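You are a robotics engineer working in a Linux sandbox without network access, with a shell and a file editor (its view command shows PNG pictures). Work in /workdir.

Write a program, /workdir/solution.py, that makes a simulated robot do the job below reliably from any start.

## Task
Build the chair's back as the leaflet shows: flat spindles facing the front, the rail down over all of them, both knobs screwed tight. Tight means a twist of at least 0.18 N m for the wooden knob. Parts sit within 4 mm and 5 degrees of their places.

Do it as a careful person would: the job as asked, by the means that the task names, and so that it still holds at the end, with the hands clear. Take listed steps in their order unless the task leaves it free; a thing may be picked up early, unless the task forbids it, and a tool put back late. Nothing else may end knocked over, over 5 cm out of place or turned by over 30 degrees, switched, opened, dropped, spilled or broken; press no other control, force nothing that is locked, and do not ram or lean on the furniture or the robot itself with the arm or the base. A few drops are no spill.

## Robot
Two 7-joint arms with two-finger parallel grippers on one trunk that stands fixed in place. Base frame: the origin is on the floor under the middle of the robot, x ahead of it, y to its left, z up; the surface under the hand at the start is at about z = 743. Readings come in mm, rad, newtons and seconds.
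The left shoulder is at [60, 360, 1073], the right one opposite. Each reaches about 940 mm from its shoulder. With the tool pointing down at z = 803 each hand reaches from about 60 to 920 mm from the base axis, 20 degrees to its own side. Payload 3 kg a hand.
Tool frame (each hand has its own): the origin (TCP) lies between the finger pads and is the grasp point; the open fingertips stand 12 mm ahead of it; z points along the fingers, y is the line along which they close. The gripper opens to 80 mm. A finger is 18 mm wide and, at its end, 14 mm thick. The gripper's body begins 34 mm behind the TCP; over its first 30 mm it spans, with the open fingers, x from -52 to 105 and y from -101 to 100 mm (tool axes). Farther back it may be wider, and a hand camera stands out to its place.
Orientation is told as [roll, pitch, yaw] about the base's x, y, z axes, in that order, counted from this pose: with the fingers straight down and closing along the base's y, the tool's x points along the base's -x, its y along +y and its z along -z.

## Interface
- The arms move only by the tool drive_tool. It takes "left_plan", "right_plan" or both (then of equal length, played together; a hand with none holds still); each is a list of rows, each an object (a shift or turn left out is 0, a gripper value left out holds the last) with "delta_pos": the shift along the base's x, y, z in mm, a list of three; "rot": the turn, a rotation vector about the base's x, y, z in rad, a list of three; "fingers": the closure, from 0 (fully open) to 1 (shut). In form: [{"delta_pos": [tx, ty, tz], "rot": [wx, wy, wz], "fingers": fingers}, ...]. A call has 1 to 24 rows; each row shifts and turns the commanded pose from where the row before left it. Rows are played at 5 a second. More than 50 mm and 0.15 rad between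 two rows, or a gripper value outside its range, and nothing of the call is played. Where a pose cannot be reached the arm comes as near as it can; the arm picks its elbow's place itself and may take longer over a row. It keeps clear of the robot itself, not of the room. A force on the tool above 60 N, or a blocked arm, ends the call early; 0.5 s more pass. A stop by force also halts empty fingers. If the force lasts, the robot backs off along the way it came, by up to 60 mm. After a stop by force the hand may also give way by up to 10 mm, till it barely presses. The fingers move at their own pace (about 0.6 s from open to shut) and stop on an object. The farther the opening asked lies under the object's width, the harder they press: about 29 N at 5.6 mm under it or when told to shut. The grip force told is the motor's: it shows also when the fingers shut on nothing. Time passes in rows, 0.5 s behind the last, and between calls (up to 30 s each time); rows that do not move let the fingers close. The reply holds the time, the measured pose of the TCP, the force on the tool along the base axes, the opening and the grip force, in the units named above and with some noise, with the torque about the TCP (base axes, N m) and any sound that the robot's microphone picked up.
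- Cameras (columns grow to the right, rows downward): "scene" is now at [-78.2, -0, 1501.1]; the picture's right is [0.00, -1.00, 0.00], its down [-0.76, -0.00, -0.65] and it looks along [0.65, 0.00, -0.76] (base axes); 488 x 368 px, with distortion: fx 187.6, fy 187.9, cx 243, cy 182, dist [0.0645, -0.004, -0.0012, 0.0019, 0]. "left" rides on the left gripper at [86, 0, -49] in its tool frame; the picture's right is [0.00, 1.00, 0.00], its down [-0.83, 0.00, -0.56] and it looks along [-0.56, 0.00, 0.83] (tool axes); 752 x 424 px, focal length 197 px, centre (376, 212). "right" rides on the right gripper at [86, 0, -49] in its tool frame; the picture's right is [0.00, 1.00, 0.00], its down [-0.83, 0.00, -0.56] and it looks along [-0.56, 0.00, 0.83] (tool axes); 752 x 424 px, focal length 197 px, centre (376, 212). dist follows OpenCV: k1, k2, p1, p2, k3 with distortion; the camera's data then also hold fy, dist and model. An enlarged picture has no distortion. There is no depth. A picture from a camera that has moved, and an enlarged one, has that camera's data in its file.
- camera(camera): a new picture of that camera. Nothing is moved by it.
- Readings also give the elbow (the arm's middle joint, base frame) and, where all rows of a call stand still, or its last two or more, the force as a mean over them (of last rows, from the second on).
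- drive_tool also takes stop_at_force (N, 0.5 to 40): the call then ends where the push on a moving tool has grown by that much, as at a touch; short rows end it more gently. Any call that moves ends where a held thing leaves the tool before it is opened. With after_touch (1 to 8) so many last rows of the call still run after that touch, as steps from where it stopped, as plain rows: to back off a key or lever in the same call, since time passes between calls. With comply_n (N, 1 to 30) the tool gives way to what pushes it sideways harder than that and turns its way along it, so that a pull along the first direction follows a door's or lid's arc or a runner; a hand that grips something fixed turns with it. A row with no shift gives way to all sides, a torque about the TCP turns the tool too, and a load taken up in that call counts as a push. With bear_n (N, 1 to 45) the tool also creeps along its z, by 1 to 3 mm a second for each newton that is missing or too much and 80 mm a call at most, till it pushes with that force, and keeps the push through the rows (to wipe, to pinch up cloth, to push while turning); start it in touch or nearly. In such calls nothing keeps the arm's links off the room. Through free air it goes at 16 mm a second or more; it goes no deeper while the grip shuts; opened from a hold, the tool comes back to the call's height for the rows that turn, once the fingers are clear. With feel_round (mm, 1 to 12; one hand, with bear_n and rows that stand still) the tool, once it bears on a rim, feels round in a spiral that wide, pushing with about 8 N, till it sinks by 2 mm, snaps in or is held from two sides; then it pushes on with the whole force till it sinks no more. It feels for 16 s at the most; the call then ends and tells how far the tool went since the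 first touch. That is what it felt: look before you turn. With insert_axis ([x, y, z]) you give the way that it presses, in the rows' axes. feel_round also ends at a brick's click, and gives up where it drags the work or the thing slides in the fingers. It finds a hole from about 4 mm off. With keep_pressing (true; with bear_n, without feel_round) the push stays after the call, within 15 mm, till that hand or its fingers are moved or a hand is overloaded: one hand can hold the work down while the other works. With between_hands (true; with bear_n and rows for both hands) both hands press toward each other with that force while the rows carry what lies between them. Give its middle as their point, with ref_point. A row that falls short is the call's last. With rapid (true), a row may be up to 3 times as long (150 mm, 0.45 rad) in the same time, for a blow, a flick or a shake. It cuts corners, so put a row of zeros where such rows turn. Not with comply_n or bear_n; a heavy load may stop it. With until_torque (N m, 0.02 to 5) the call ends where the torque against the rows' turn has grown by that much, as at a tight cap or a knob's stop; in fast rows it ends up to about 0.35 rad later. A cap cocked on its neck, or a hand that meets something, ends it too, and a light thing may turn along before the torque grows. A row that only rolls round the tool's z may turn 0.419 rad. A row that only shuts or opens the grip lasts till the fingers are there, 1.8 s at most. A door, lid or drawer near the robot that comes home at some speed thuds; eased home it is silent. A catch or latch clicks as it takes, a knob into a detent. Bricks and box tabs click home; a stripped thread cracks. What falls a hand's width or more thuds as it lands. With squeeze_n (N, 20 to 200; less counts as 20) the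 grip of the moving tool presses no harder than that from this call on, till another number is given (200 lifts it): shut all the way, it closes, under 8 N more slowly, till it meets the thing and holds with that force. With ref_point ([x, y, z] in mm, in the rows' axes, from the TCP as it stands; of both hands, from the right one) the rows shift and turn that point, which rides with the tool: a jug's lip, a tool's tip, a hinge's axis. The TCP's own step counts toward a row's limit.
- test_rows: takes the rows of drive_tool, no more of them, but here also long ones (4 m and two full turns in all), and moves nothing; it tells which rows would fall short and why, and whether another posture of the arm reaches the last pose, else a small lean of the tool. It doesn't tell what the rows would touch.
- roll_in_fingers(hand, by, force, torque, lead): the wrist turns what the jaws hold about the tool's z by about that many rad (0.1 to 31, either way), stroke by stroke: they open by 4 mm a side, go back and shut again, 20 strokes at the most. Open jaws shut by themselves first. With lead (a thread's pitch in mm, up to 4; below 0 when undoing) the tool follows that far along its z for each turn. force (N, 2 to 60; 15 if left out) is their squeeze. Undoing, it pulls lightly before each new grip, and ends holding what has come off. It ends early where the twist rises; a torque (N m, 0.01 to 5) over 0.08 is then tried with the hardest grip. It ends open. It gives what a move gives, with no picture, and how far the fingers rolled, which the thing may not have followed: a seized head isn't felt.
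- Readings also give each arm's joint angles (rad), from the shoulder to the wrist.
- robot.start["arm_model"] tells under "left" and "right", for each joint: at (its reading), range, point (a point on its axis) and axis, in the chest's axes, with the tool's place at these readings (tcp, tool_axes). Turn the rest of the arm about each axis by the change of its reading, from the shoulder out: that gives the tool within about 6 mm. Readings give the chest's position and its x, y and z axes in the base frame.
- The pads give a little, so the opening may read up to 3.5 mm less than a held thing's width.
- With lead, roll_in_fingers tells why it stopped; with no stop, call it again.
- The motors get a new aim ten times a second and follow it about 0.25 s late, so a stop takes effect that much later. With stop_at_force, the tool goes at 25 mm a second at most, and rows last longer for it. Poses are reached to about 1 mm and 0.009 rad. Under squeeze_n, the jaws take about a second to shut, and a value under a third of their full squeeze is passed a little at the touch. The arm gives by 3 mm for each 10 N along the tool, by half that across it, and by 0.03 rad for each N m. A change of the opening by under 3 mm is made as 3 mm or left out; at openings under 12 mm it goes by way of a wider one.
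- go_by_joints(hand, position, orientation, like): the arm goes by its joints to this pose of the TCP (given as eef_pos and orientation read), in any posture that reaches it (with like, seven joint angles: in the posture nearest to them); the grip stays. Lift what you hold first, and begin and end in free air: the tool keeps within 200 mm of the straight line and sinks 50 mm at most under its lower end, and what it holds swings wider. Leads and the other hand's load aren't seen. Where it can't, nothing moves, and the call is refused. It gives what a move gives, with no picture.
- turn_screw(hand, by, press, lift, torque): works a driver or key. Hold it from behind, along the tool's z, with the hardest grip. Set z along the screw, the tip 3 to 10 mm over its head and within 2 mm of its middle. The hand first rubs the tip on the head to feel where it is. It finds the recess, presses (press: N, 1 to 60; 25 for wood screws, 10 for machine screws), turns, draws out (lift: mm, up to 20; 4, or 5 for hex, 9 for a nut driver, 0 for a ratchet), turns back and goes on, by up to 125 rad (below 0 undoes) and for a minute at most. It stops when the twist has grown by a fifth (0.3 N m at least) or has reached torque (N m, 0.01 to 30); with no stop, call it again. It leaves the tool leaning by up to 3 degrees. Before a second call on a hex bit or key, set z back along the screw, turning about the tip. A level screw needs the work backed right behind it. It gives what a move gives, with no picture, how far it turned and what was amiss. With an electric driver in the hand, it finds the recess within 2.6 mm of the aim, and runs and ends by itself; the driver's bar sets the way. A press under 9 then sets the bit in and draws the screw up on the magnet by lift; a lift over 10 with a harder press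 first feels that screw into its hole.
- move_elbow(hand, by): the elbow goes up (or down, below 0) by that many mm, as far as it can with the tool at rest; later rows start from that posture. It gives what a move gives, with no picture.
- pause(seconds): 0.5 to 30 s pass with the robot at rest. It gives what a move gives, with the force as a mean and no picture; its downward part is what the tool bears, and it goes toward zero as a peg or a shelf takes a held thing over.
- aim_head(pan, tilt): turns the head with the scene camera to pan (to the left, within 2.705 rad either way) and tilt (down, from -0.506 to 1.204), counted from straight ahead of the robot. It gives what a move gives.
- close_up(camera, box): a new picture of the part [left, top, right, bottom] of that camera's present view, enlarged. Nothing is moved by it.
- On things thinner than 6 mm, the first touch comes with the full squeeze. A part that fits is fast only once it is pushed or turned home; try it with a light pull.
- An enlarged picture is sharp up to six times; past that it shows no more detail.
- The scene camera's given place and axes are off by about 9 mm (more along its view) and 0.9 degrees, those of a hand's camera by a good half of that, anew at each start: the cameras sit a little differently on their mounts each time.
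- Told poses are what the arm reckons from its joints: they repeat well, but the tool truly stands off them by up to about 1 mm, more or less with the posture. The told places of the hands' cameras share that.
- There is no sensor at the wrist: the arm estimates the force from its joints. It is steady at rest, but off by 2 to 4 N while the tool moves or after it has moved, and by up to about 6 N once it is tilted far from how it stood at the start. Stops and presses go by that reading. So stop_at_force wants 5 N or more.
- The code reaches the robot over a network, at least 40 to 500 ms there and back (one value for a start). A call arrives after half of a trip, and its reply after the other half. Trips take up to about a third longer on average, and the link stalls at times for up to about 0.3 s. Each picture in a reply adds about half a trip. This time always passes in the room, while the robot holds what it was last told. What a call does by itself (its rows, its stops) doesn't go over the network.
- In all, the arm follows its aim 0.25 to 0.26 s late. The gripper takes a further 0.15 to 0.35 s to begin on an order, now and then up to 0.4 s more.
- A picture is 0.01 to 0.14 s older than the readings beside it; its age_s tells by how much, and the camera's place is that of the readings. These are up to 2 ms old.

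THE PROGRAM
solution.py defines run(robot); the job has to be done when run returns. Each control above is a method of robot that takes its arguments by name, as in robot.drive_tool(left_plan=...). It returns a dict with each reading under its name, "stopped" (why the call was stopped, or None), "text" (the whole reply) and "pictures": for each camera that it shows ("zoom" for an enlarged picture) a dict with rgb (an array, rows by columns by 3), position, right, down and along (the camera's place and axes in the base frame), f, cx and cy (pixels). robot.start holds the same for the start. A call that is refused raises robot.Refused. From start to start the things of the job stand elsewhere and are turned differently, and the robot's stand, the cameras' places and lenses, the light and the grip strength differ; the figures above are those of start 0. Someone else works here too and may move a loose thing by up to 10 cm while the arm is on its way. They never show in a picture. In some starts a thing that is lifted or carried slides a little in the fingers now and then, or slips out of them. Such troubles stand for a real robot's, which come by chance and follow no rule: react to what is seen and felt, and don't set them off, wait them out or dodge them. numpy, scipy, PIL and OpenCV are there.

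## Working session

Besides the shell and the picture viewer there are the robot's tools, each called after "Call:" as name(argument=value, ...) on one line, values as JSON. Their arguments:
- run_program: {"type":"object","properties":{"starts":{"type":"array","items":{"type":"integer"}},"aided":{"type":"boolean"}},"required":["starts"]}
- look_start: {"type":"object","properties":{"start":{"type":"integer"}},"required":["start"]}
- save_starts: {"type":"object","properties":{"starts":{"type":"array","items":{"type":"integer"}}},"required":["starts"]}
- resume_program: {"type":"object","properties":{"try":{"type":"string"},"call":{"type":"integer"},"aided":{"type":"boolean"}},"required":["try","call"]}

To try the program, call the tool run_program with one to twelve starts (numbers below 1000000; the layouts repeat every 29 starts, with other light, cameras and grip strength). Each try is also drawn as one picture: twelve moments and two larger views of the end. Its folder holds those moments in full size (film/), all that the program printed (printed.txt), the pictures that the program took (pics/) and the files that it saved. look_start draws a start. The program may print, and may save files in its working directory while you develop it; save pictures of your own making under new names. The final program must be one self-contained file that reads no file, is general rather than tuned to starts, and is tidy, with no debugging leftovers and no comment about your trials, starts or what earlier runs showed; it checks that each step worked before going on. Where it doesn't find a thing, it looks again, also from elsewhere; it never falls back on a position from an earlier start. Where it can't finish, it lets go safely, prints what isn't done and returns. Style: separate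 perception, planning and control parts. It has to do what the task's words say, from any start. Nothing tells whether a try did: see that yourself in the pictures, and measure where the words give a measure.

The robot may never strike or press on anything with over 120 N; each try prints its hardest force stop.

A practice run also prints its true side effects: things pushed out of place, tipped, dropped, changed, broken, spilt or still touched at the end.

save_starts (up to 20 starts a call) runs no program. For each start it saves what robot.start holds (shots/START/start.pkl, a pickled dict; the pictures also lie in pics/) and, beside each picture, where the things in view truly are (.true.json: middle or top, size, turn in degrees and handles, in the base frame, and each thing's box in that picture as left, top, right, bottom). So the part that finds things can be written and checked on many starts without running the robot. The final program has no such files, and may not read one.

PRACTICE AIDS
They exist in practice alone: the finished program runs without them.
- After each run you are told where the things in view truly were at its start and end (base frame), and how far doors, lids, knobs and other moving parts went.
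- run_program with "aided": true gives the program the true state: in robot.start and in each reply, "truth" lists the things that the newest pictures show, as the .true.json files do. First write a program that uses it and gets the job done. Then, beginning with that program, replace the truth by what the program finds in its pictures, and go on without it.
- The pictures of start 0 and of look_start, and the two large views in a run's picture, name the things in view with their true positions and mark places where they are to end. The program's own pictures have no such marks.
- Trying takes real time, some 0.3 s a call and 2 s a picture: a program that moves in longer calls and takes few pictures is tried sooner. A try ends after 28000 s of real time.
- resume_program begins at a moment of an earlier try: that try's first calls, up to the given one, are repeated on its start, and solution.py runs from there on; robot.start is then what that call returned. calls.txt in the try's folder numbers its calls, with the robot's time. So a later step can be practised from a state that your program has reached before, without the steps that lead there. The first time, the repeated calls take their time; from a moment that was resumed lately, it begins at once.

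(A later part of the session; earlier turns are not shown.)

Call:
run_program(starts=[24,9], aided=true)

```text
start 24: the program ran to its end; ended at 37 s after 49 calls; force stops 0; side effects: none; picture: runs/010_start24/film.png
truly, at the start (base frame, mm): chair seat middle [623.0, -184.0, 854.0], turned 176.0 degrees; round spindle middle [239.0, -398.0, 842.0], turned -99.0 degrees; flat spindle middle [429.0, -427.0, 842.0], turned -123.0 degrees; round spindle middle [287.0, -405.0, 842.0], turned -99.0 degrees; flat spindle middle [477.0, -434.0, 842.0], turned -99.0 degrees; round spindle middle [334.0, -412.0, 842.0], turned -99.0 degrees; flat spindle middle [577.0, -510.0, 751.0], turned 56.0 degrees; round spindle middle [382.0, -420.0, 842.0], turned -99.0 degrees; top rail middle [462.0, 119.0, 755.0], turned -10.0 degrees; wooden knob middle [450.0, 262.0, 751.0], turned -119.0 degrees; wooden knob middle [639.0, 263.0, 751.0], turned -120.0 degrees; spindle block middle [382.0, -420.0, 755.0], turned -9.0 degrees
truly, at the end (base frame, mm): chair seat middle [623.0, -184.0, 854.0], turned 176.0 degrees; round spindle middle [239.0, -398.0, 842.0], turned -99.0 degrees; flat spindle middle [429.0, -427.0, 842.0], turned -123.0 degrees; round spindle middle [287.0, -405.0, 842.0], turned -99.0 degrees; flat spindle middle [477.0, -434.0, 842.0], turned -99.0 degrees; round spindle middle [334.0, -412.0, 842.0], turned -99.0 degrees; flat spindle middle [577.0, -510.0, 751.0], turned 56.0 degrees; round spindle middle [382.0, -420.0, 842.0], turned -99.0 degrees; top rail middle [462.0, 119.0, 755.0], turned -10.0 degrees; wooden knob middle [450.0, 262.0, 751.0], turned -119.0 degrees; wooden knob middle [639.0, 263.0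, 751.0], turned -120.0 degrees; leaflet middle [820.0, 233.0, 870.0], turned -99.0 degrees; spindle block middle [382.0, -420.0, 755.0], turned -9.0 degrees
left None [2.479 0.006] [ 0.78   0.51   0.14   1.108 -0.082  1.777 -0.079]
t 23.2 30.987807512283325
no route right [ 239. -398.  977.]
t 37.4 47.047935485839844 03:13:02

start 9: the program ran to its end; ended at 34 s after 49 calls; force stops 0; side effects: none; picture: runs/010_start9/film.png
truly, at the start (base frame, mm): chair seat middle [527.0, 176.0, 850.0], turned -179.0 degrees; round spindle middle [310.0, -63.0, 838.0], turned -101.0 degrees; flat spindle middle [498.0, -101.0, 838.0], turned -125.0 degrees; round spindle middle [357.0, -73.0, 838.0], turned -101.0 degrees; flat spindle middle [545.0, -110.0, 838.0], turned -101.0 degrees; round spindle middle [404.0, -82.0, 838.0], turned -101.0 degrees; flat spindle middle [838.0, 31.0, 739.0], turned 44.0 degrees; round spindle middle [451.0, -91.0, 838.0], turned -101.0 degrees; top rail middle [528.0, 511.0, 751.0], turned 170.0 degrees; wooden knob middle [542.0, 660.0, 747.0], turned -93.0 degrees; wooden knob middle [514.0, 611.0, 747.0], turned -96.0 degrees
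truly, at the end (base frame, mm): chair seat middle [527.0, 176.0, 850.0], turned -179.0 degrees; round spindle middle [310.0, -63.0, 838.0], turned -101.0 degrees; flat spindle middle [498.0, -101.0, 838.0], turned -125.0 degrees; round spindle middle [357.0, -73.0, 838.0], turned -101.0 degrees; flat spindle middle [545.0, -110.0, 838.0], turned -101.0 degrees; round spindle middle [404.0, -82.0, 838.0], turned -101.0 degrees; flat spindle middle [838.0, 31.0, 739.0], turned 44.0 degrees; round spindle middle [451.0, -91.0, 838.0], turned -101.0 degrees; top rail middle [528.0, 511.0, 751.0], turned 170.0 degrees; wooden knob middle [542.0, 660.0, 747.0], turned -93.0 degrees; wooden knob middle [514.0, 611.0, 747.0], turned -96.0 degrees; leaflet middle [894.0, 593.0, 866.0], turned -95.0 degrees; spindle block middle [451.0, -91.0, 751.0], turned -11.0 degrees
t 23.2 30.469509840011597
t 33.8 43.772101402282715 03:12:59
```

Call:
run_program(starts=[30,31,36,41,45,48,64,52,62,80,97,15], aided=true)

```text
start 30: the program ran to its end; ended at 35 s after 49 calls; force stops 0; side effects: none; picture: runs/011_start30/film.png
truly, at the start (base frame, mm): chair seat middle [617.0, -65.0, 859.0], turned -95.0 degrees; round spindle middle [547.0, -385.0, 847.0], turned -83.0 degrees; flat spindle middle [738.0, -363.0, 847.0], turned -107.0 degrees; round spindle middle [595.0, -379.0, 847.0], turned -83.0 degrees; flat spindle middle [785.0, -357.0, 847.0], turned -83.0 degrees; round spindle middle [642.0, -374.0, 847.0], turned -83.0 degrees; flat spindle middle [833.0, -351.0, 847.0], turned -59.0 degrees; round spindle middle [690.0, -368.0, 847.0], turned -83.0 degrees; top rail middle [643.0, 241.0, 761.0], turned -1.0 degrees; wooden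 knob middle [569.0, 361.0, 757.0], turned -80.0 degrees; wooden knob middle [702.0, 333.0, 757.0], turned -90.0 degrees
truly, at the end (base frame, mm): chair seat middle [617.0, -65.0, 859.0], turned -95.0 degrees; round spindle middle [547.0, -385.0, 847.0], turned -83.0 degrees; flat spindle middle [738.0, -363.0, 847.0], turned -107.0 degrees; round spindle middle [595.0, -379.0, 847.0], turned -83.0 degrees; flat spindle middle [785.0, -357.0, 847.0], turned -83.0 degrees; round spindle middle [642.0, -374.0, 847.0], turned -83.0 degrees; flat spindle middle [833.0, -351.0, 847.0], turned -59.0 degrees; round spindle middle [690.0, -368.0, 847.0], turned -83.0 degrees; top rail middle [643.0, 241.0, 761.0], turned -1.0 degrees; wooden knob middle [569.0, 361.0, 757.0], turned -80.0 degrees; wooden knob middle [702.0, 333.0, 757.0], turned -90.0 degrees; spindle block middle [690.0, -368.0, 760.0], turned 7.0 degrees; leaflet middle [971.0, 281.0, 875.0], turned -87.0 degrees
t 22.1 35.72322463989258
t 34.5 58.494139671325684 03:14:52

start 31: the program ran to its end; ended at 35 s after 48 calls; force stops 0; side effects: none; picture: runs/011_start31/film.png
truly, at the start (base frame, mm): chair seat middle [425.0, -68.0, 849.0], turned -4.0 degrees; round spindle middle [252.0, -364.0, 837.0], turned -91.0 degrees; flat spindle middle [444.0, -367.0, 837.0], turned -115.0 degrees; round spindle middle [300.0, -365.0, 837.0], turned -91.0 degrees; flat spindle middle [492.0, -367.0, 837.0], turned -91.0 degrees; round spindle middle [348.0, -365.0, 837.0], turned -91.0 degrees; flat spindle middle [568.0, -433.0, 738.0], turned -86.0 degrees; round spindle middle [396.0, -366.0, 837.0], turned -91.0 degrees; top rail middle [418.0, 201.0, 750.0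], turned -3.0 degrees; wooden knob middle [331.0, 290.0, 746.0], turned 40.0 degrees; wooden knob middle [504.0, 350.0, 746.0], turned -85.0 degrees; spindle block middle [396.0, -366.0, 750.0], turned -1.0 degrees; leaflet middle [801.0, 345.0, 865.0], turned -90.0 degrees
truly, at the end (base frame, mm): chair seat middle [425.0, -68.0, 849.0], turned -4.0 degrees; round spindle middle [252.0, -364.0, 837.0], turned -91.0 degrees; flat spindle middle [444.0, -367.0, 837.0], turned -115.0 degrees; round spindle middle [300.0, -365.0, 837.0], turned -91.0 degrees; flat spindle middle [492.0, -367.0, 837.0], turned -91.0 degrees; round spindle middle [348.0, -365.0, 837.0], turned -91.0 degrees; flat spindle middle [568.0, -433.0, 738.0], turned -86.0 degrees; round spindle middle [396.0, -366.0, 837.0], turned -91.0 degrees; top rail middle [418.0, 201.0, 750.0], turned -3.0 degrees; wooden knob middle [331.0, 290.0, 746.0], turned 40.0 degrees; wooden knob middle [504.0, 350.0, 746.0], turned -85.0 degrees; leaflet middle [801.0, 345.0, 865.0], turned -90.0 degrees; spindle block middle [396.0, -366.0, 750.0], turned -1.0 degrees
t 22.0 42.29494762420654
no route right [ 252. -364.  972.]
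no route left [331. 290. 806.]
left None [2.062e+00 2.000e-03] [ 0.367  0.372 -0.428  2.742 -0.422 -0.379  0.422]
t 35.1 62.03871989250183 03:15:23

start 36: the program ran to its end; ended at 38 s after 49 calls; force stops 0; side effects: none; picture: runs/011_start36/film.png
truly, at the start (base frame, mm): chair seat middle [602.0, 31.0, 851.0], turned -83.0 degrees; round spindle middle [452.0, -336.0, 839.0], turned -76.0 degrees; flat spindle middle [638.0, -288.0, 839.0], turned -100.0 degrees; round spindle middle [499.0, -324.0, 839.0], turned -76.0 degrees; flat spindle middle [685.0, -276.0, 839.0], turned -76.0 degrees; round spindle middle [545.0, -312.0, 839.0], turned -76.0 degrees; flat spindle middle [722.0, -341.0, 741.0], turned 119.0 degrees; round spindle middle [592.0, -300.0, 839.0], turned -76.0 degrees; top rail middle [566.0, 323.0, 753.0], turned 2.0 degrees; wooden knob middle [419.0, 410.0, 749.0], turned 124.0 degrees; wooden knob middle [552.0, 466.0, 749.0], turned -98.0 degrees; spindle block middle [592.0, -300.0, 752.0], turned 14.0 degrees
truly, at the end (base frame, mm): chair seat middle [602.0, 31.0, 851.0], turned -83.0 degrees; round spindle middle [452.0, -336.0, 839.0], turned -76.0 degrees; flat spindle middle [638.0, -288.0, 839.0], turned -100.0 degrees; round spindle middle [499.0, -324.0, 839.0], turned -76.0 degrees; flat spindle middle [685.0, -276.0, 839.0], turned -76.0 degrees; round spindle middle [545.0, -312.0, 839.0], turned -76.0 degrees; flat spindle middle [722.0, -341.0, 741.0], turned 119.0 degrees; round spindle middle [592.0, -300.0, 839.0], turned -76.0 degrees; top rail middle [566.0, 323.0, 753.0], turned 2.0 degrees; wooden knob middle [419.0, 410.0, 749.0], turned 124.0 degrees; wooden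 knob middle [552.0, 466.0, 749.0], turned -98.0 degrees; spindle block middle [592.0, -300.0, 752.0], turned 14.0 degrees; leaflet middle [877.0, 446.0, 868.0], turned -85.0 degrees
t 23.1 43.372982025146484
t 38.4 64.85767436027527 03:15:25

start 41: the program ran to its end; ended at 37 s after 48 calls; force stops 0; side effects: none; picture: runs/011_start41/film.png
truly, at the start (base frame, mm): chair seat middle [448.0, -39.0, 858.0], turned 90.0 degrees; round spindle middle [283.0, -321.0, 846.0], turned -86.0 degrees; flat spindle middle [474.0, -308.0, 846.0], turned -110.0 degrees; round spindle middle [331.0, -317.0, 846.0], turned -86.0 degrees; flat spindle middle [522.0, -305.0, 846.0], turned -86.0 degrees; round spindle middle [379.0, -314.0, 846.0], turned -86.0 degrees; flat spindle middle [633.0, -304.0, 747.0], turned 171.0 degrees; round spindle middle [427.0, -311.0, 846.0], turned -86.0 degrees; top rail middle [430.0, 237.0, 759.0], turned 2.0 degrees; wooden knob middle [374.0, 369.0, 755.0], turned -90.0 degrees; wooden knob middle [491.0, 413.0, 755.0], turned -25.0 degrees; leaflet middle [793.0, 367.0, 874.0], turned -89.0 degrees; spindle block middle [427.0, -311.0, 759.0], turned 4.0 degrees
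truly, at the end (base frame, mm): chair seat middle [448.0, -39.0, 858.0], turned 90.0 degrees; round spindle middle [283.0, -321.0, 846.0], turned -86.0 degrees; flat spindle middle [474.0, -308.0, 846.0], turned -110.0 degrees; round spindle middle [331.0, -317.0, 846.0], turned -86.0 degrees; flat spindle middle [522.0, -305.0, 846.0], turned -86.0 degrees; round spindle middle [379.0, -314.0, 846.0], turned -86.0 degrees; flat spindle middle [633.0, -304.0, 747.0], turned 171.0 degrees; round spindle middle [427.0, -311.0, 846.0], turned -86.0 degrees; top rail middle [430.0, 237.0, 759.0], turned 2.0 degrees; wooden knob middle [374.0, 369.0, 755.0], turned -90.0 degrees; wooden knob middle [491.0, 413.0, 755.0], turned -25.0 degrees; leaflet middle [793.0, 367.0, 874.0], turned -89.0 degrees; spindle block middle [427.0, -311.0, 759.0], turned 4.0 degrees
t 22.5 41.40367650985718
no route right [ 283. -321.  981.]
no route left [374. 369. 815.]
t 36.5 60.4052574634552 03:15:51

start 45: the program ran to its end; ended at 32 s after 49 calls; force stops 0; side effects: none; picture: runs/011_start45/film.png
truly, at the start (base frame, mm): chair seat middle [659.0, -115.0, 853.0], turned 8.0 degrees; round spindle middle [373.0, -403.0, 841.0], turned -86.0 degrees; flat spindle middle [565.0, -389.0, 841.0], turned -110.0 degrees; round spindle middle [421.0, -399.0, 841.0], turned -86.0 degrees; flat spindle middle [613.0, -386.0, 841.0], turned -86.0 degrees; round spindle middle [469.0, -396.0, 841.0], turned -86.0 degrees; flat spindle middle [661.0, -383.0, 841.0], turned -62.0 degrees; round spindle middle [517.0, -393.0, 841.0], turned -86.0 degrees; top rail middle [534.0, 209.0, 755.0], turned -3.0 degrees; wooden knob middle [486.0, 306.0, 751.0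], turned -105.0 degrees; wooden knob middle [598.0, 341.0, 751.0], turned -75.0 degrees; spindle block middle [517.0, -393.0, 754.0], turned 4.0 degrees; leaflet middle [885.0, 321.0, 869.0], turned -86.0 degrees
truly, at the end (base frame, mm): chair seat middle [659.0, -115.0, 853.0], turned 8.0 degrees; round spindle middle [373.0, -403.0, 841.0], turned -86.0 degrees; flat spindle middle [565.0, -389.0, 841.0], turned -110.0 degrees; round spindle middle [421.0, -399.0, 841.0], turned -86.0 degrees; flat spindle middle [613.0, -386.0, 841.0], turned -86.0 degrees; round spindle middle [469.0, -396.0, 841.0], turned -86.0 degrees; flat spindle middle [661.0, -383.0, 841.0], turned -62.0 degrees; round spindle middle [517.0, -393.0, 841.0], turned -86.0 degrees; top rail middle [534.0, 209.0, 755.0], turned -3.0 degrees; wooden knob middle [486.0, 306.0, 751.0], turned -105.0 degrees; wooden knob middle [598.0, 341.0, 751.0], turned -75.0 degrees; spindle block middle [517.0, -393.0, 754.0], turned 4.0 degrees; leaflet middle [885.0, 321.0, 869.0], turned -86.0 degrees
t 21.3 39.76354265213013
t 31.6 56.34775924682617 03:15:47

start 48: the program ran to its end; ended at 34 s after 49 calls; force stops 0; side effects: none; picture: runs/011_start48/film.png
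truly, at the start (base frame, mm): chair seat middle [754.0, -23.0, 865.0], turned 176.0 degrees; round spindle middle [368.0, -252.0, 852.0], turned -98.0 degrees; flat spindle middle [558.0, -279.0, 852.0], turned -122.0 degrees; round spindle middle [415.0, -259.0, 852.0], turned -98.0 degrees; flat spindle middle [605.0, -286.0, 852.0], turned -98.0 degrees; round spindle middle [463.0, -265.0, 852.0], turned -98.0 degrees; flat spindle middle [653.0, -293.0, 852.0], turned -74.0 degrees; round spindle middle [510.0, -272.0, 852.0], turned -98.0 degrees; top rail middle [572.0, 253.0, 766.0], turned -4.0 degrees; wooden knob middle [529.0, 431.0, 762.0], turned 100.0 degrees; wooden knob middle [652.0, 374.0, 762.0], turned -82.0 degrees; spindle block middle [510.0, -272.0, 765.0], turned -8.0 degrees; leaflet middle [931.0, 383.0, 881.0], turned -96.0 degrees
truly, at the end (base frame, mm): chair seat middle [754.0, -23.0, 865.0], turned 176.0 degrees; round spindle middle [368.0, -252.0, 852.0], turned -98.0 degrees; flat spindle middle [558.0, -279.0, 852.0], turned -122.0 degrees; round spindle middle [415.0, -259.0, 852.0], turned -98.0 degrees; flat spindle middle [605.0, -286.0, 852.0], turned -98.0 degrees; round spindle middle [463.0, -265.0, 852.0], turned -98.0 degrees; flat spindle middle [653.0, -293.0, 852.0], turned -74.0 degrees; round spindle middle [510.0, -272.0, 852.0], turned -98.0 degrees; top rail middle [572.0, 253.0, 766.0], turned -4.0 degrees; wooden knob middle [529.0, 431.0, 762.0], turned 100.0 degrees; wooden knob middle [652.0, 374.0, 762.0], turned -82.0 degrees; spindle block middle [510.0, -272.0, 765.0], turned -8.0 degrees; leaflet middle [931.0, 383.0, 881.0], turned -96.0 degrees
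t 22.0 36.48055458068848
t 33.7 57.297945976257324 03:14:50

start 64: the program ran to its end; ended at 34 s after 49 calls; force stops 0; side effects: none; picture: runs/011_start64/film.png
truly, at the start (base frame, mm): chair seat middle [573.0, 116.0, 865.0], turned -176.0 degrees; round spindle middle [357.0, -203.0, 853.0], turned -96.0 degrees; flat spindle middle [548.0, -223.0, 853.0], turned -120.0 degrees; round spindle middle [405.0, -208.0, 853.0], turned -96.0 degrees; flat spindle middle [596.0, -228.0, 853.0], turned -96.0 degrees; round spindle middle [453.0, -213.0, 853.0], turned -96.0 degrees; flat spindle middle [761.0, -190.0, 754.0], turned 27.0 degrees; round spindle middle [500.0, -218.0, 853.0], turned -96.0 degrees; top rail middle [469.0, 370.0, 766.0], turned 10.0 degrees; wooden knob middle [383.0, 459.0, 762.0], turned 6.0 degrees; wooden knob middle [481.0, 485.0, 762.0], turned -84.0 degrees; spindle block middle [500.0, -218.0, 766.0], turned -6.0 degrees; leaflet middle [823.0, 545.0, 881.0], turned -85.0 degrees
truly, at the end (base frame, mm): chair seat middle [573.0, 116.0, 865.0], turned -176.0 degrees; round spindle middle [357.0, -203.0, 853.0], turned -96.0 degrees; flat spindle middle [548.0, -223.0, 853.0], turned -120.0 degrees; round spindle middle [405.0, -208.0, 853.0], turned -96.0 degrees; flat spindle middle [596.0, -228.0, 853.0], turned -96.0 degrees; round spindle middle [453.0, -213.0, 853.0], turned -96.0 degrees; flat spindle middle [761.0, -190.0, 754.0], turned 27.0 degrees; round spindle middle [500.0, -218.0, 853.0], turned -96.0 degrees; top rail middle [469.0, 370.0, 766.0], turned 10.0 degrees; wooden knob middle [383.0, 459.0, 762.0], turned 6.0 degrees; wooden knob middle [481.0, 485.0, 762.0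], turned -84.0 degrees; leaflet middle [823.0, 545.0, 881.0], turned -85.0 degrees; spindle block middle [500.0, -218.0, 766.0], turned -6.0 degrees
t 22.2 39.32729172706604
left None [0.985 0.004] [-1.162  0.445  0.977  2.705  0.846 -0.333 -1.176]
t 33.5 58.462543964385986 03:15:48

start 52: the program ran to its end; ended at 41 s after 49 calls; force stops 0; side effects: none; picture: runs/011_start52/film.png
truly, at the start (base frame, mm): chair seat middle [534.0, -135.0, 864.0], turned 93.0 degrees; round spindle middle [376.0, -433.0, 852.0], turned -94.0 degrees; flat spindle middle [568.0, -448.0, 852.0], turned -118.0 degrees; round spindle middle [424.0, -436.0, 852.0], turned -94.0 degrees; flat spindle middle [616.0, -451.0, 852.0], turned -94.0 degrees; round spindle middle [472.0, -440.0, 852.0], turned -94.0 degrees; flat spindle middle [854.0, -315.0, 753.0], turned 23.0 degrees; round spindle middle [520.0, -444.0, 852.0], turned -94.0 degrees; top rail middle [592.0, 157.0, 765.0], turned -2.0 degrees; wooden knob middle [409.0, 260.0, 761.0], turned -115.0 degrees; wooden knob middle [613.0, 240.0, 761.0], turned -87.0 degrees
truly, at the end (base frame, mm): chair seat middle [534.0, -135.0, 864.0], turned 93.0 degrees; round spindle middle [376.0, -433.0, 852.0], turned -94.0 degrees; flat spindle middle [568.0, -448.0, 852.0], turned -118.0 degrees; round spindle middle [424.0, -436.0, 852.0], turned -94.0 degrees; flat spindle middle [616.0, -451.0, 852.0], turned -94.0 degrees; round spindle middle [472.0, -440.0, 852.0], turned -94.0 degrees; flat spindle middle [854.0, -315.0, 753.0], turned 23.0 degrees; round spindle middle [520.0, -444.0, 852.0], turned -94.0 degrees; top rail middle [592.0, 157.0, 765.0], turned -2.0 degrees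; wooden knob middle [409.0, 260.0, 761.0], turned -115.0 degrees; wooden knob middle [613.0, 240.0, 761.0], turned -87.0 degrees; leaflet middle [918.0, 232.0, 880.0], turned -89.0 degrees; spindle block middle [520.0, -444.0, 765.0], turned -4.0 degrees
t 26.3 43.302000522613525
t 41.0 63.64308834075928 03:15:56

start 62: the program ran to its end; ended at 39 s after 48 calls; force stops 0; side effects: none; picture: runs/011_start62/film.png
truly, at the start (base frame, mm): chair seat middle [467.0, -48.0, 854.0], turned -94.0 degrees; round spindle middle [317.0, -307.0, 841.0], turned -99.0 degrees; flat spindle middle [506.0, -336.0, 841.0], turned -123.0 degrees; round spindle middle [364.0, -314.0, 841.0], turned -99.0 degrees; flat spindle middle [554.0, -343.0, 841.0], turned -99.0 degrees; round spindle middle [411.0, -321.0, 841.0], turned -99.0 degrees; flat spindle middle [694.0, -346.0, 743.0], turned -5.0 degrees; round spindle middle [459.0, -328.0, 841.0], turned -99.0 degrees; top rail middle [567.0, 248.0, 755.0], turned -8.0 degrees; wooden knob middle [360.0, 364.0, 751.0], turned 165.0 degrees; wooden knob middle [595.0, 371.0, 751.0], turned -106.0 degrees; spindle block middle [459.0, -328.0, 754.0], turned -9.0 degrees; leaflet middle [898.0, 328.0, 870.0], turned -96.0 degrees
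truly, at the end (base frame, mm): chair seat middle [467.0, -48.0, 854.0], turned -94.0 degrees; round spindle middle [317.0, -307.0, 841.0], turned -99.0 degrees; flat spindle middle [506.0, -336.0, 841.0], turned -123.0 degrees; round spindle middle [364.0, -314.0, 841.0], turned -99.0 degrees; flat spindle middle [554.0, -343.0, 841.0], turned -99.0 degrees; round spindle middle [411.0, -321.0, 841.0], turned -99.0 degrees; flat spindle middle [694.0, -346.0, 743.0], turned -5.0 degrees; round spindle middle [459.0, -328.0, 841.0], turned -99.0 degrees; top rail middle [567.0, 248.0, 755.0], turned -8.0 degrees; wooden knob middle [360.0, 364.0, 751.0], turned 165.0 degrees; wooden knob middle [595.0, 371.0, 751.0], turned -106.0 degrees; leaflet middle [898.0, 328.0, 870.0], turned -96.0 degrees; spindle block middle [459.0, -328.0, 754.0], turned -9.0 degrees
t 25.1 47.41759467124939
no route right [ 317. -307.  976.]
no route left [360. 364. 811.]
t 38.5 66.51396203041077 03:15:27

start 80: the program ran to its end; ended at 37 s after 49 calls; force stops 0; side effects: none; picture: runs/011_start80/film.png
truly, at the start (base frame, mm): chair seat middle [543.0, -8.0, 861.0], turned 0.0 degrees; round spindle middle [408.0, -419.0, 849.0], turned -71.0 degrees; flat spindle middle [589.0, -355.0, 849.0], turned -95.0 degrees; round spindle middle [453.0, -403.0, 849.0], turned -71.0 degrees; flat spindle middle [634.0, -339.0, 849.0], turned -71.0 degrees; round spindle middle [498.0, -387.0, 849.0], turned -71.0 degrees; flat spindle middle [837.0, -211.0, 750.0], turned 0.0 degrees; round spindle middle [543.0, -371.0, 849.0], turned -71.0 degrees; top rail middle [521.0, 245.0, 762.0], turned 6.0 degrees; wooden knob middle [343.0, 333.0, 758.0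], turned 150.0 degrees; wooden knob middle [416.0, 352.0, 758.0], turned -80.0 degrees; leaflet middle [850.0, 388.0, 877.0], turned -85.0 degrees; spindle block middle [543.0, -371.0, 762.0], turned 19.0 degrees
truly, at the end (base frame, mm): chair seat middle [543.0, -8.0, 861.0], turned 0.0 degrees; round spindle middle [408.0, -419.0, 849.0], turned -71.0 degrees; flat spindle middle [589.0, -355.0, 849.0], turned -95.0 degrees; round spindle middle [453.0, -403.0, 849.0], turned -71.0 degrees; flat spindle middle [634.0, -339.0, 849.0], turned -71.0 degrees; round spindle middle [498.0, -387.0, 849.0], turned -71.0 degrees; flat spindle middle [837.0, -211.0, 750.0], turned 0.0 degrees; round spindle middle [543.0, -371.0, 849.0], turned -71.0 degrees; top rail middle [521.0, 245.0, 762.0], turned 6.0 degrees; wooden knob middle [343.0, 333.0, 758.0], turned 150.0 degrees; wooden knob middle [416.0, 352.0, 758.0], turned -80.0 degrees; leaflet middle [850.0, 388.0, 877.0], turned -85.0 degrees; spindle block middle [543.0, -371.0, 762.0], turned 19.0 degrees
t 22.7 34.97421479225159
no route left [343. 333. 818.]
no route left [416. 352. 818.]
t 36.5 57.18476414680481 03:14:50

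start 97: the program ran to its end; ended at 43 s after 49 calls; force stops 0; side effects: none; picture: runs/011_start97/film.png
truly, at the start (base frame, mm): chair seat middle [606.0, 68.0, 866.0], turned 178.0 degrees; round spindle middle [388.0, -210.0, 854.0], turned -91.0 degrees; flat spindle middle [580.0, -214.0, 854.0], turned -115.0 degrees; round spindle middle [436.0, -211.0, 854.0], turned -91.0 degrees; flat spindle middle [628.0, -216.0, 854.0], turned -91.0 degrees; round spindle middle [484.0, -212.0, 854.0], turned -91.0 degrees; flat spindle middle [769.0, -276.0, 755.0], turned -4.0 degrees; round spindle middle [532.0, -213.0, 854.0], turned -91.0 degrees; top rail middle [622.0, 336.0, 767.0], turned -6.0 degrees; wooden knob middle [510.0, 453.0, 763.0], turned 150.0 degrees; wooden knob middle [630.0, 470.0, 763.0], turned -89.0 degrees; spindle block middle [532.0, -213.0, 767.0], turned -1.0 degrees
truly, at the end (base frame, mm): chair seat middle [606.0, 68.0, 866.0], turned 178.0 degrees; round spindle middle [388.0, -210.0, 854.0], turned -91.0 degrees; flat spindle middle [580.0, -214.0, 854.0], turned -115.0 degrees; round spindle middle [436.0, -211.0, 854.0], turned -91.0 degrees; flat spindle middle [628.0, -216.0, 854.0], turned -91.0 degrees; round spindle middle [484.0, -212.0, 854.0], turned -91.0 degrees; flat spindle middle [769.0, -276.0, 755.0], turned -4.0 degrees; round spindle middle [532.0, -213.0, 854.0], turned -91.0 degrees; top rail middle [622.0, 336.0, 767.0], turned -6.0 degrees; wooden knob middle [510.0, 453.0, 763.0], turned 150.0 degrees; wooden knob middle [630.0, 470.0, 763.0], turned -89.0 degrees; leaflet middle [962.0, 447.0, 882.0], turned -94.0 degrees; spindle block middle [532.0, -213.0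, 767.0], turned -1.0 degrees
t 28.7 41.47474956512451
t 43.2 65.43607258796692 03:14:58

start 15: the program ran to its end; ended at 56 s after 49 calls; force stops 0; side effects: none; picture: runs/011_start15/film.png
truly, at the start (base frame, mm): chair seat middle [604.0, -90.0, 861.0], turned -93.0 degrees; round spindle middle [435.0, -398.0, 849.0], turned -110.0 degrees; flat spindle middle [615.0, -465.0, 849.0], turned -134.0 degrees; round spindle middle [480.0, -415.0, 849.0], turned -110.0 degrees; flat spindle middle [660.0, -481.0, 849.0], turned -110.0 degrees; round spindle middle [525.0, -431.0, 849.0], turned -110.0 degrees; flat spindle middle [705.0, -498.0, 849.0], turned -86.0 degrees; round spindle middle [570.0, -448.0, 849.0], turned -110.0 degrees; top rail middle [613.0, 191.0, 763.0], turned -6.0 degrees; wooden knob middle [564.0, 310.0, 759.0], turned -69.0 degrees; wooden knob middle [663.0, 275.0, 759.0], turned 61.0 degrees; spindle block middle [570.0, -448.0, 762.0], turned -20.0 degrees
truly, at the end (base frame, mm): chair seat middle [604.0, -90.0, 861.0], turned -93.0 degrees; round spindle middle [435.0, -398.0, 849.0], turned -110.0 degrees; flat spindle middle [615.0, -465.0, 849.0], turned -134.0 degrees; round spindle middle [480.0, -415.0, 849.0], turned -110.0 degrees; flat spindle middle [660.0, -481.0, 849.0], turned -110.0 degrees; round spindle middle [525.0, -431.0, 849.0], turned -110.0 degrees; flat spindle middle [705.0, -498.0, 849.0], turned -86.0 degrees; round spindle middle [570.0, -448.0, 849.0], turned -110.0 degrees; top rail middle [613.0, 191.0, 763.0], turned -6.0 degrees; wooden knob middle [564.0, 310.0, 759.0], turned -69.0 degrees; wooden knob middle [663.0, 275.0, 759.0], turned 61.0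 degrees; spindle block middle [570.0, -448.0, 762.0], turned -20.0 degrees; leaflet middle [948.0, 218.0, 877.0], turned -98.0 degrees
t 37.0 54.42780876159668
t 55.9 78.67601680755615 03:15:39
```

```bash
df -h /workdir | tail -1; du -sh /workdir/runs
```

```text
/dev/vda        252G  2.2G   80G   3% /
612M	/workdir/runs
```

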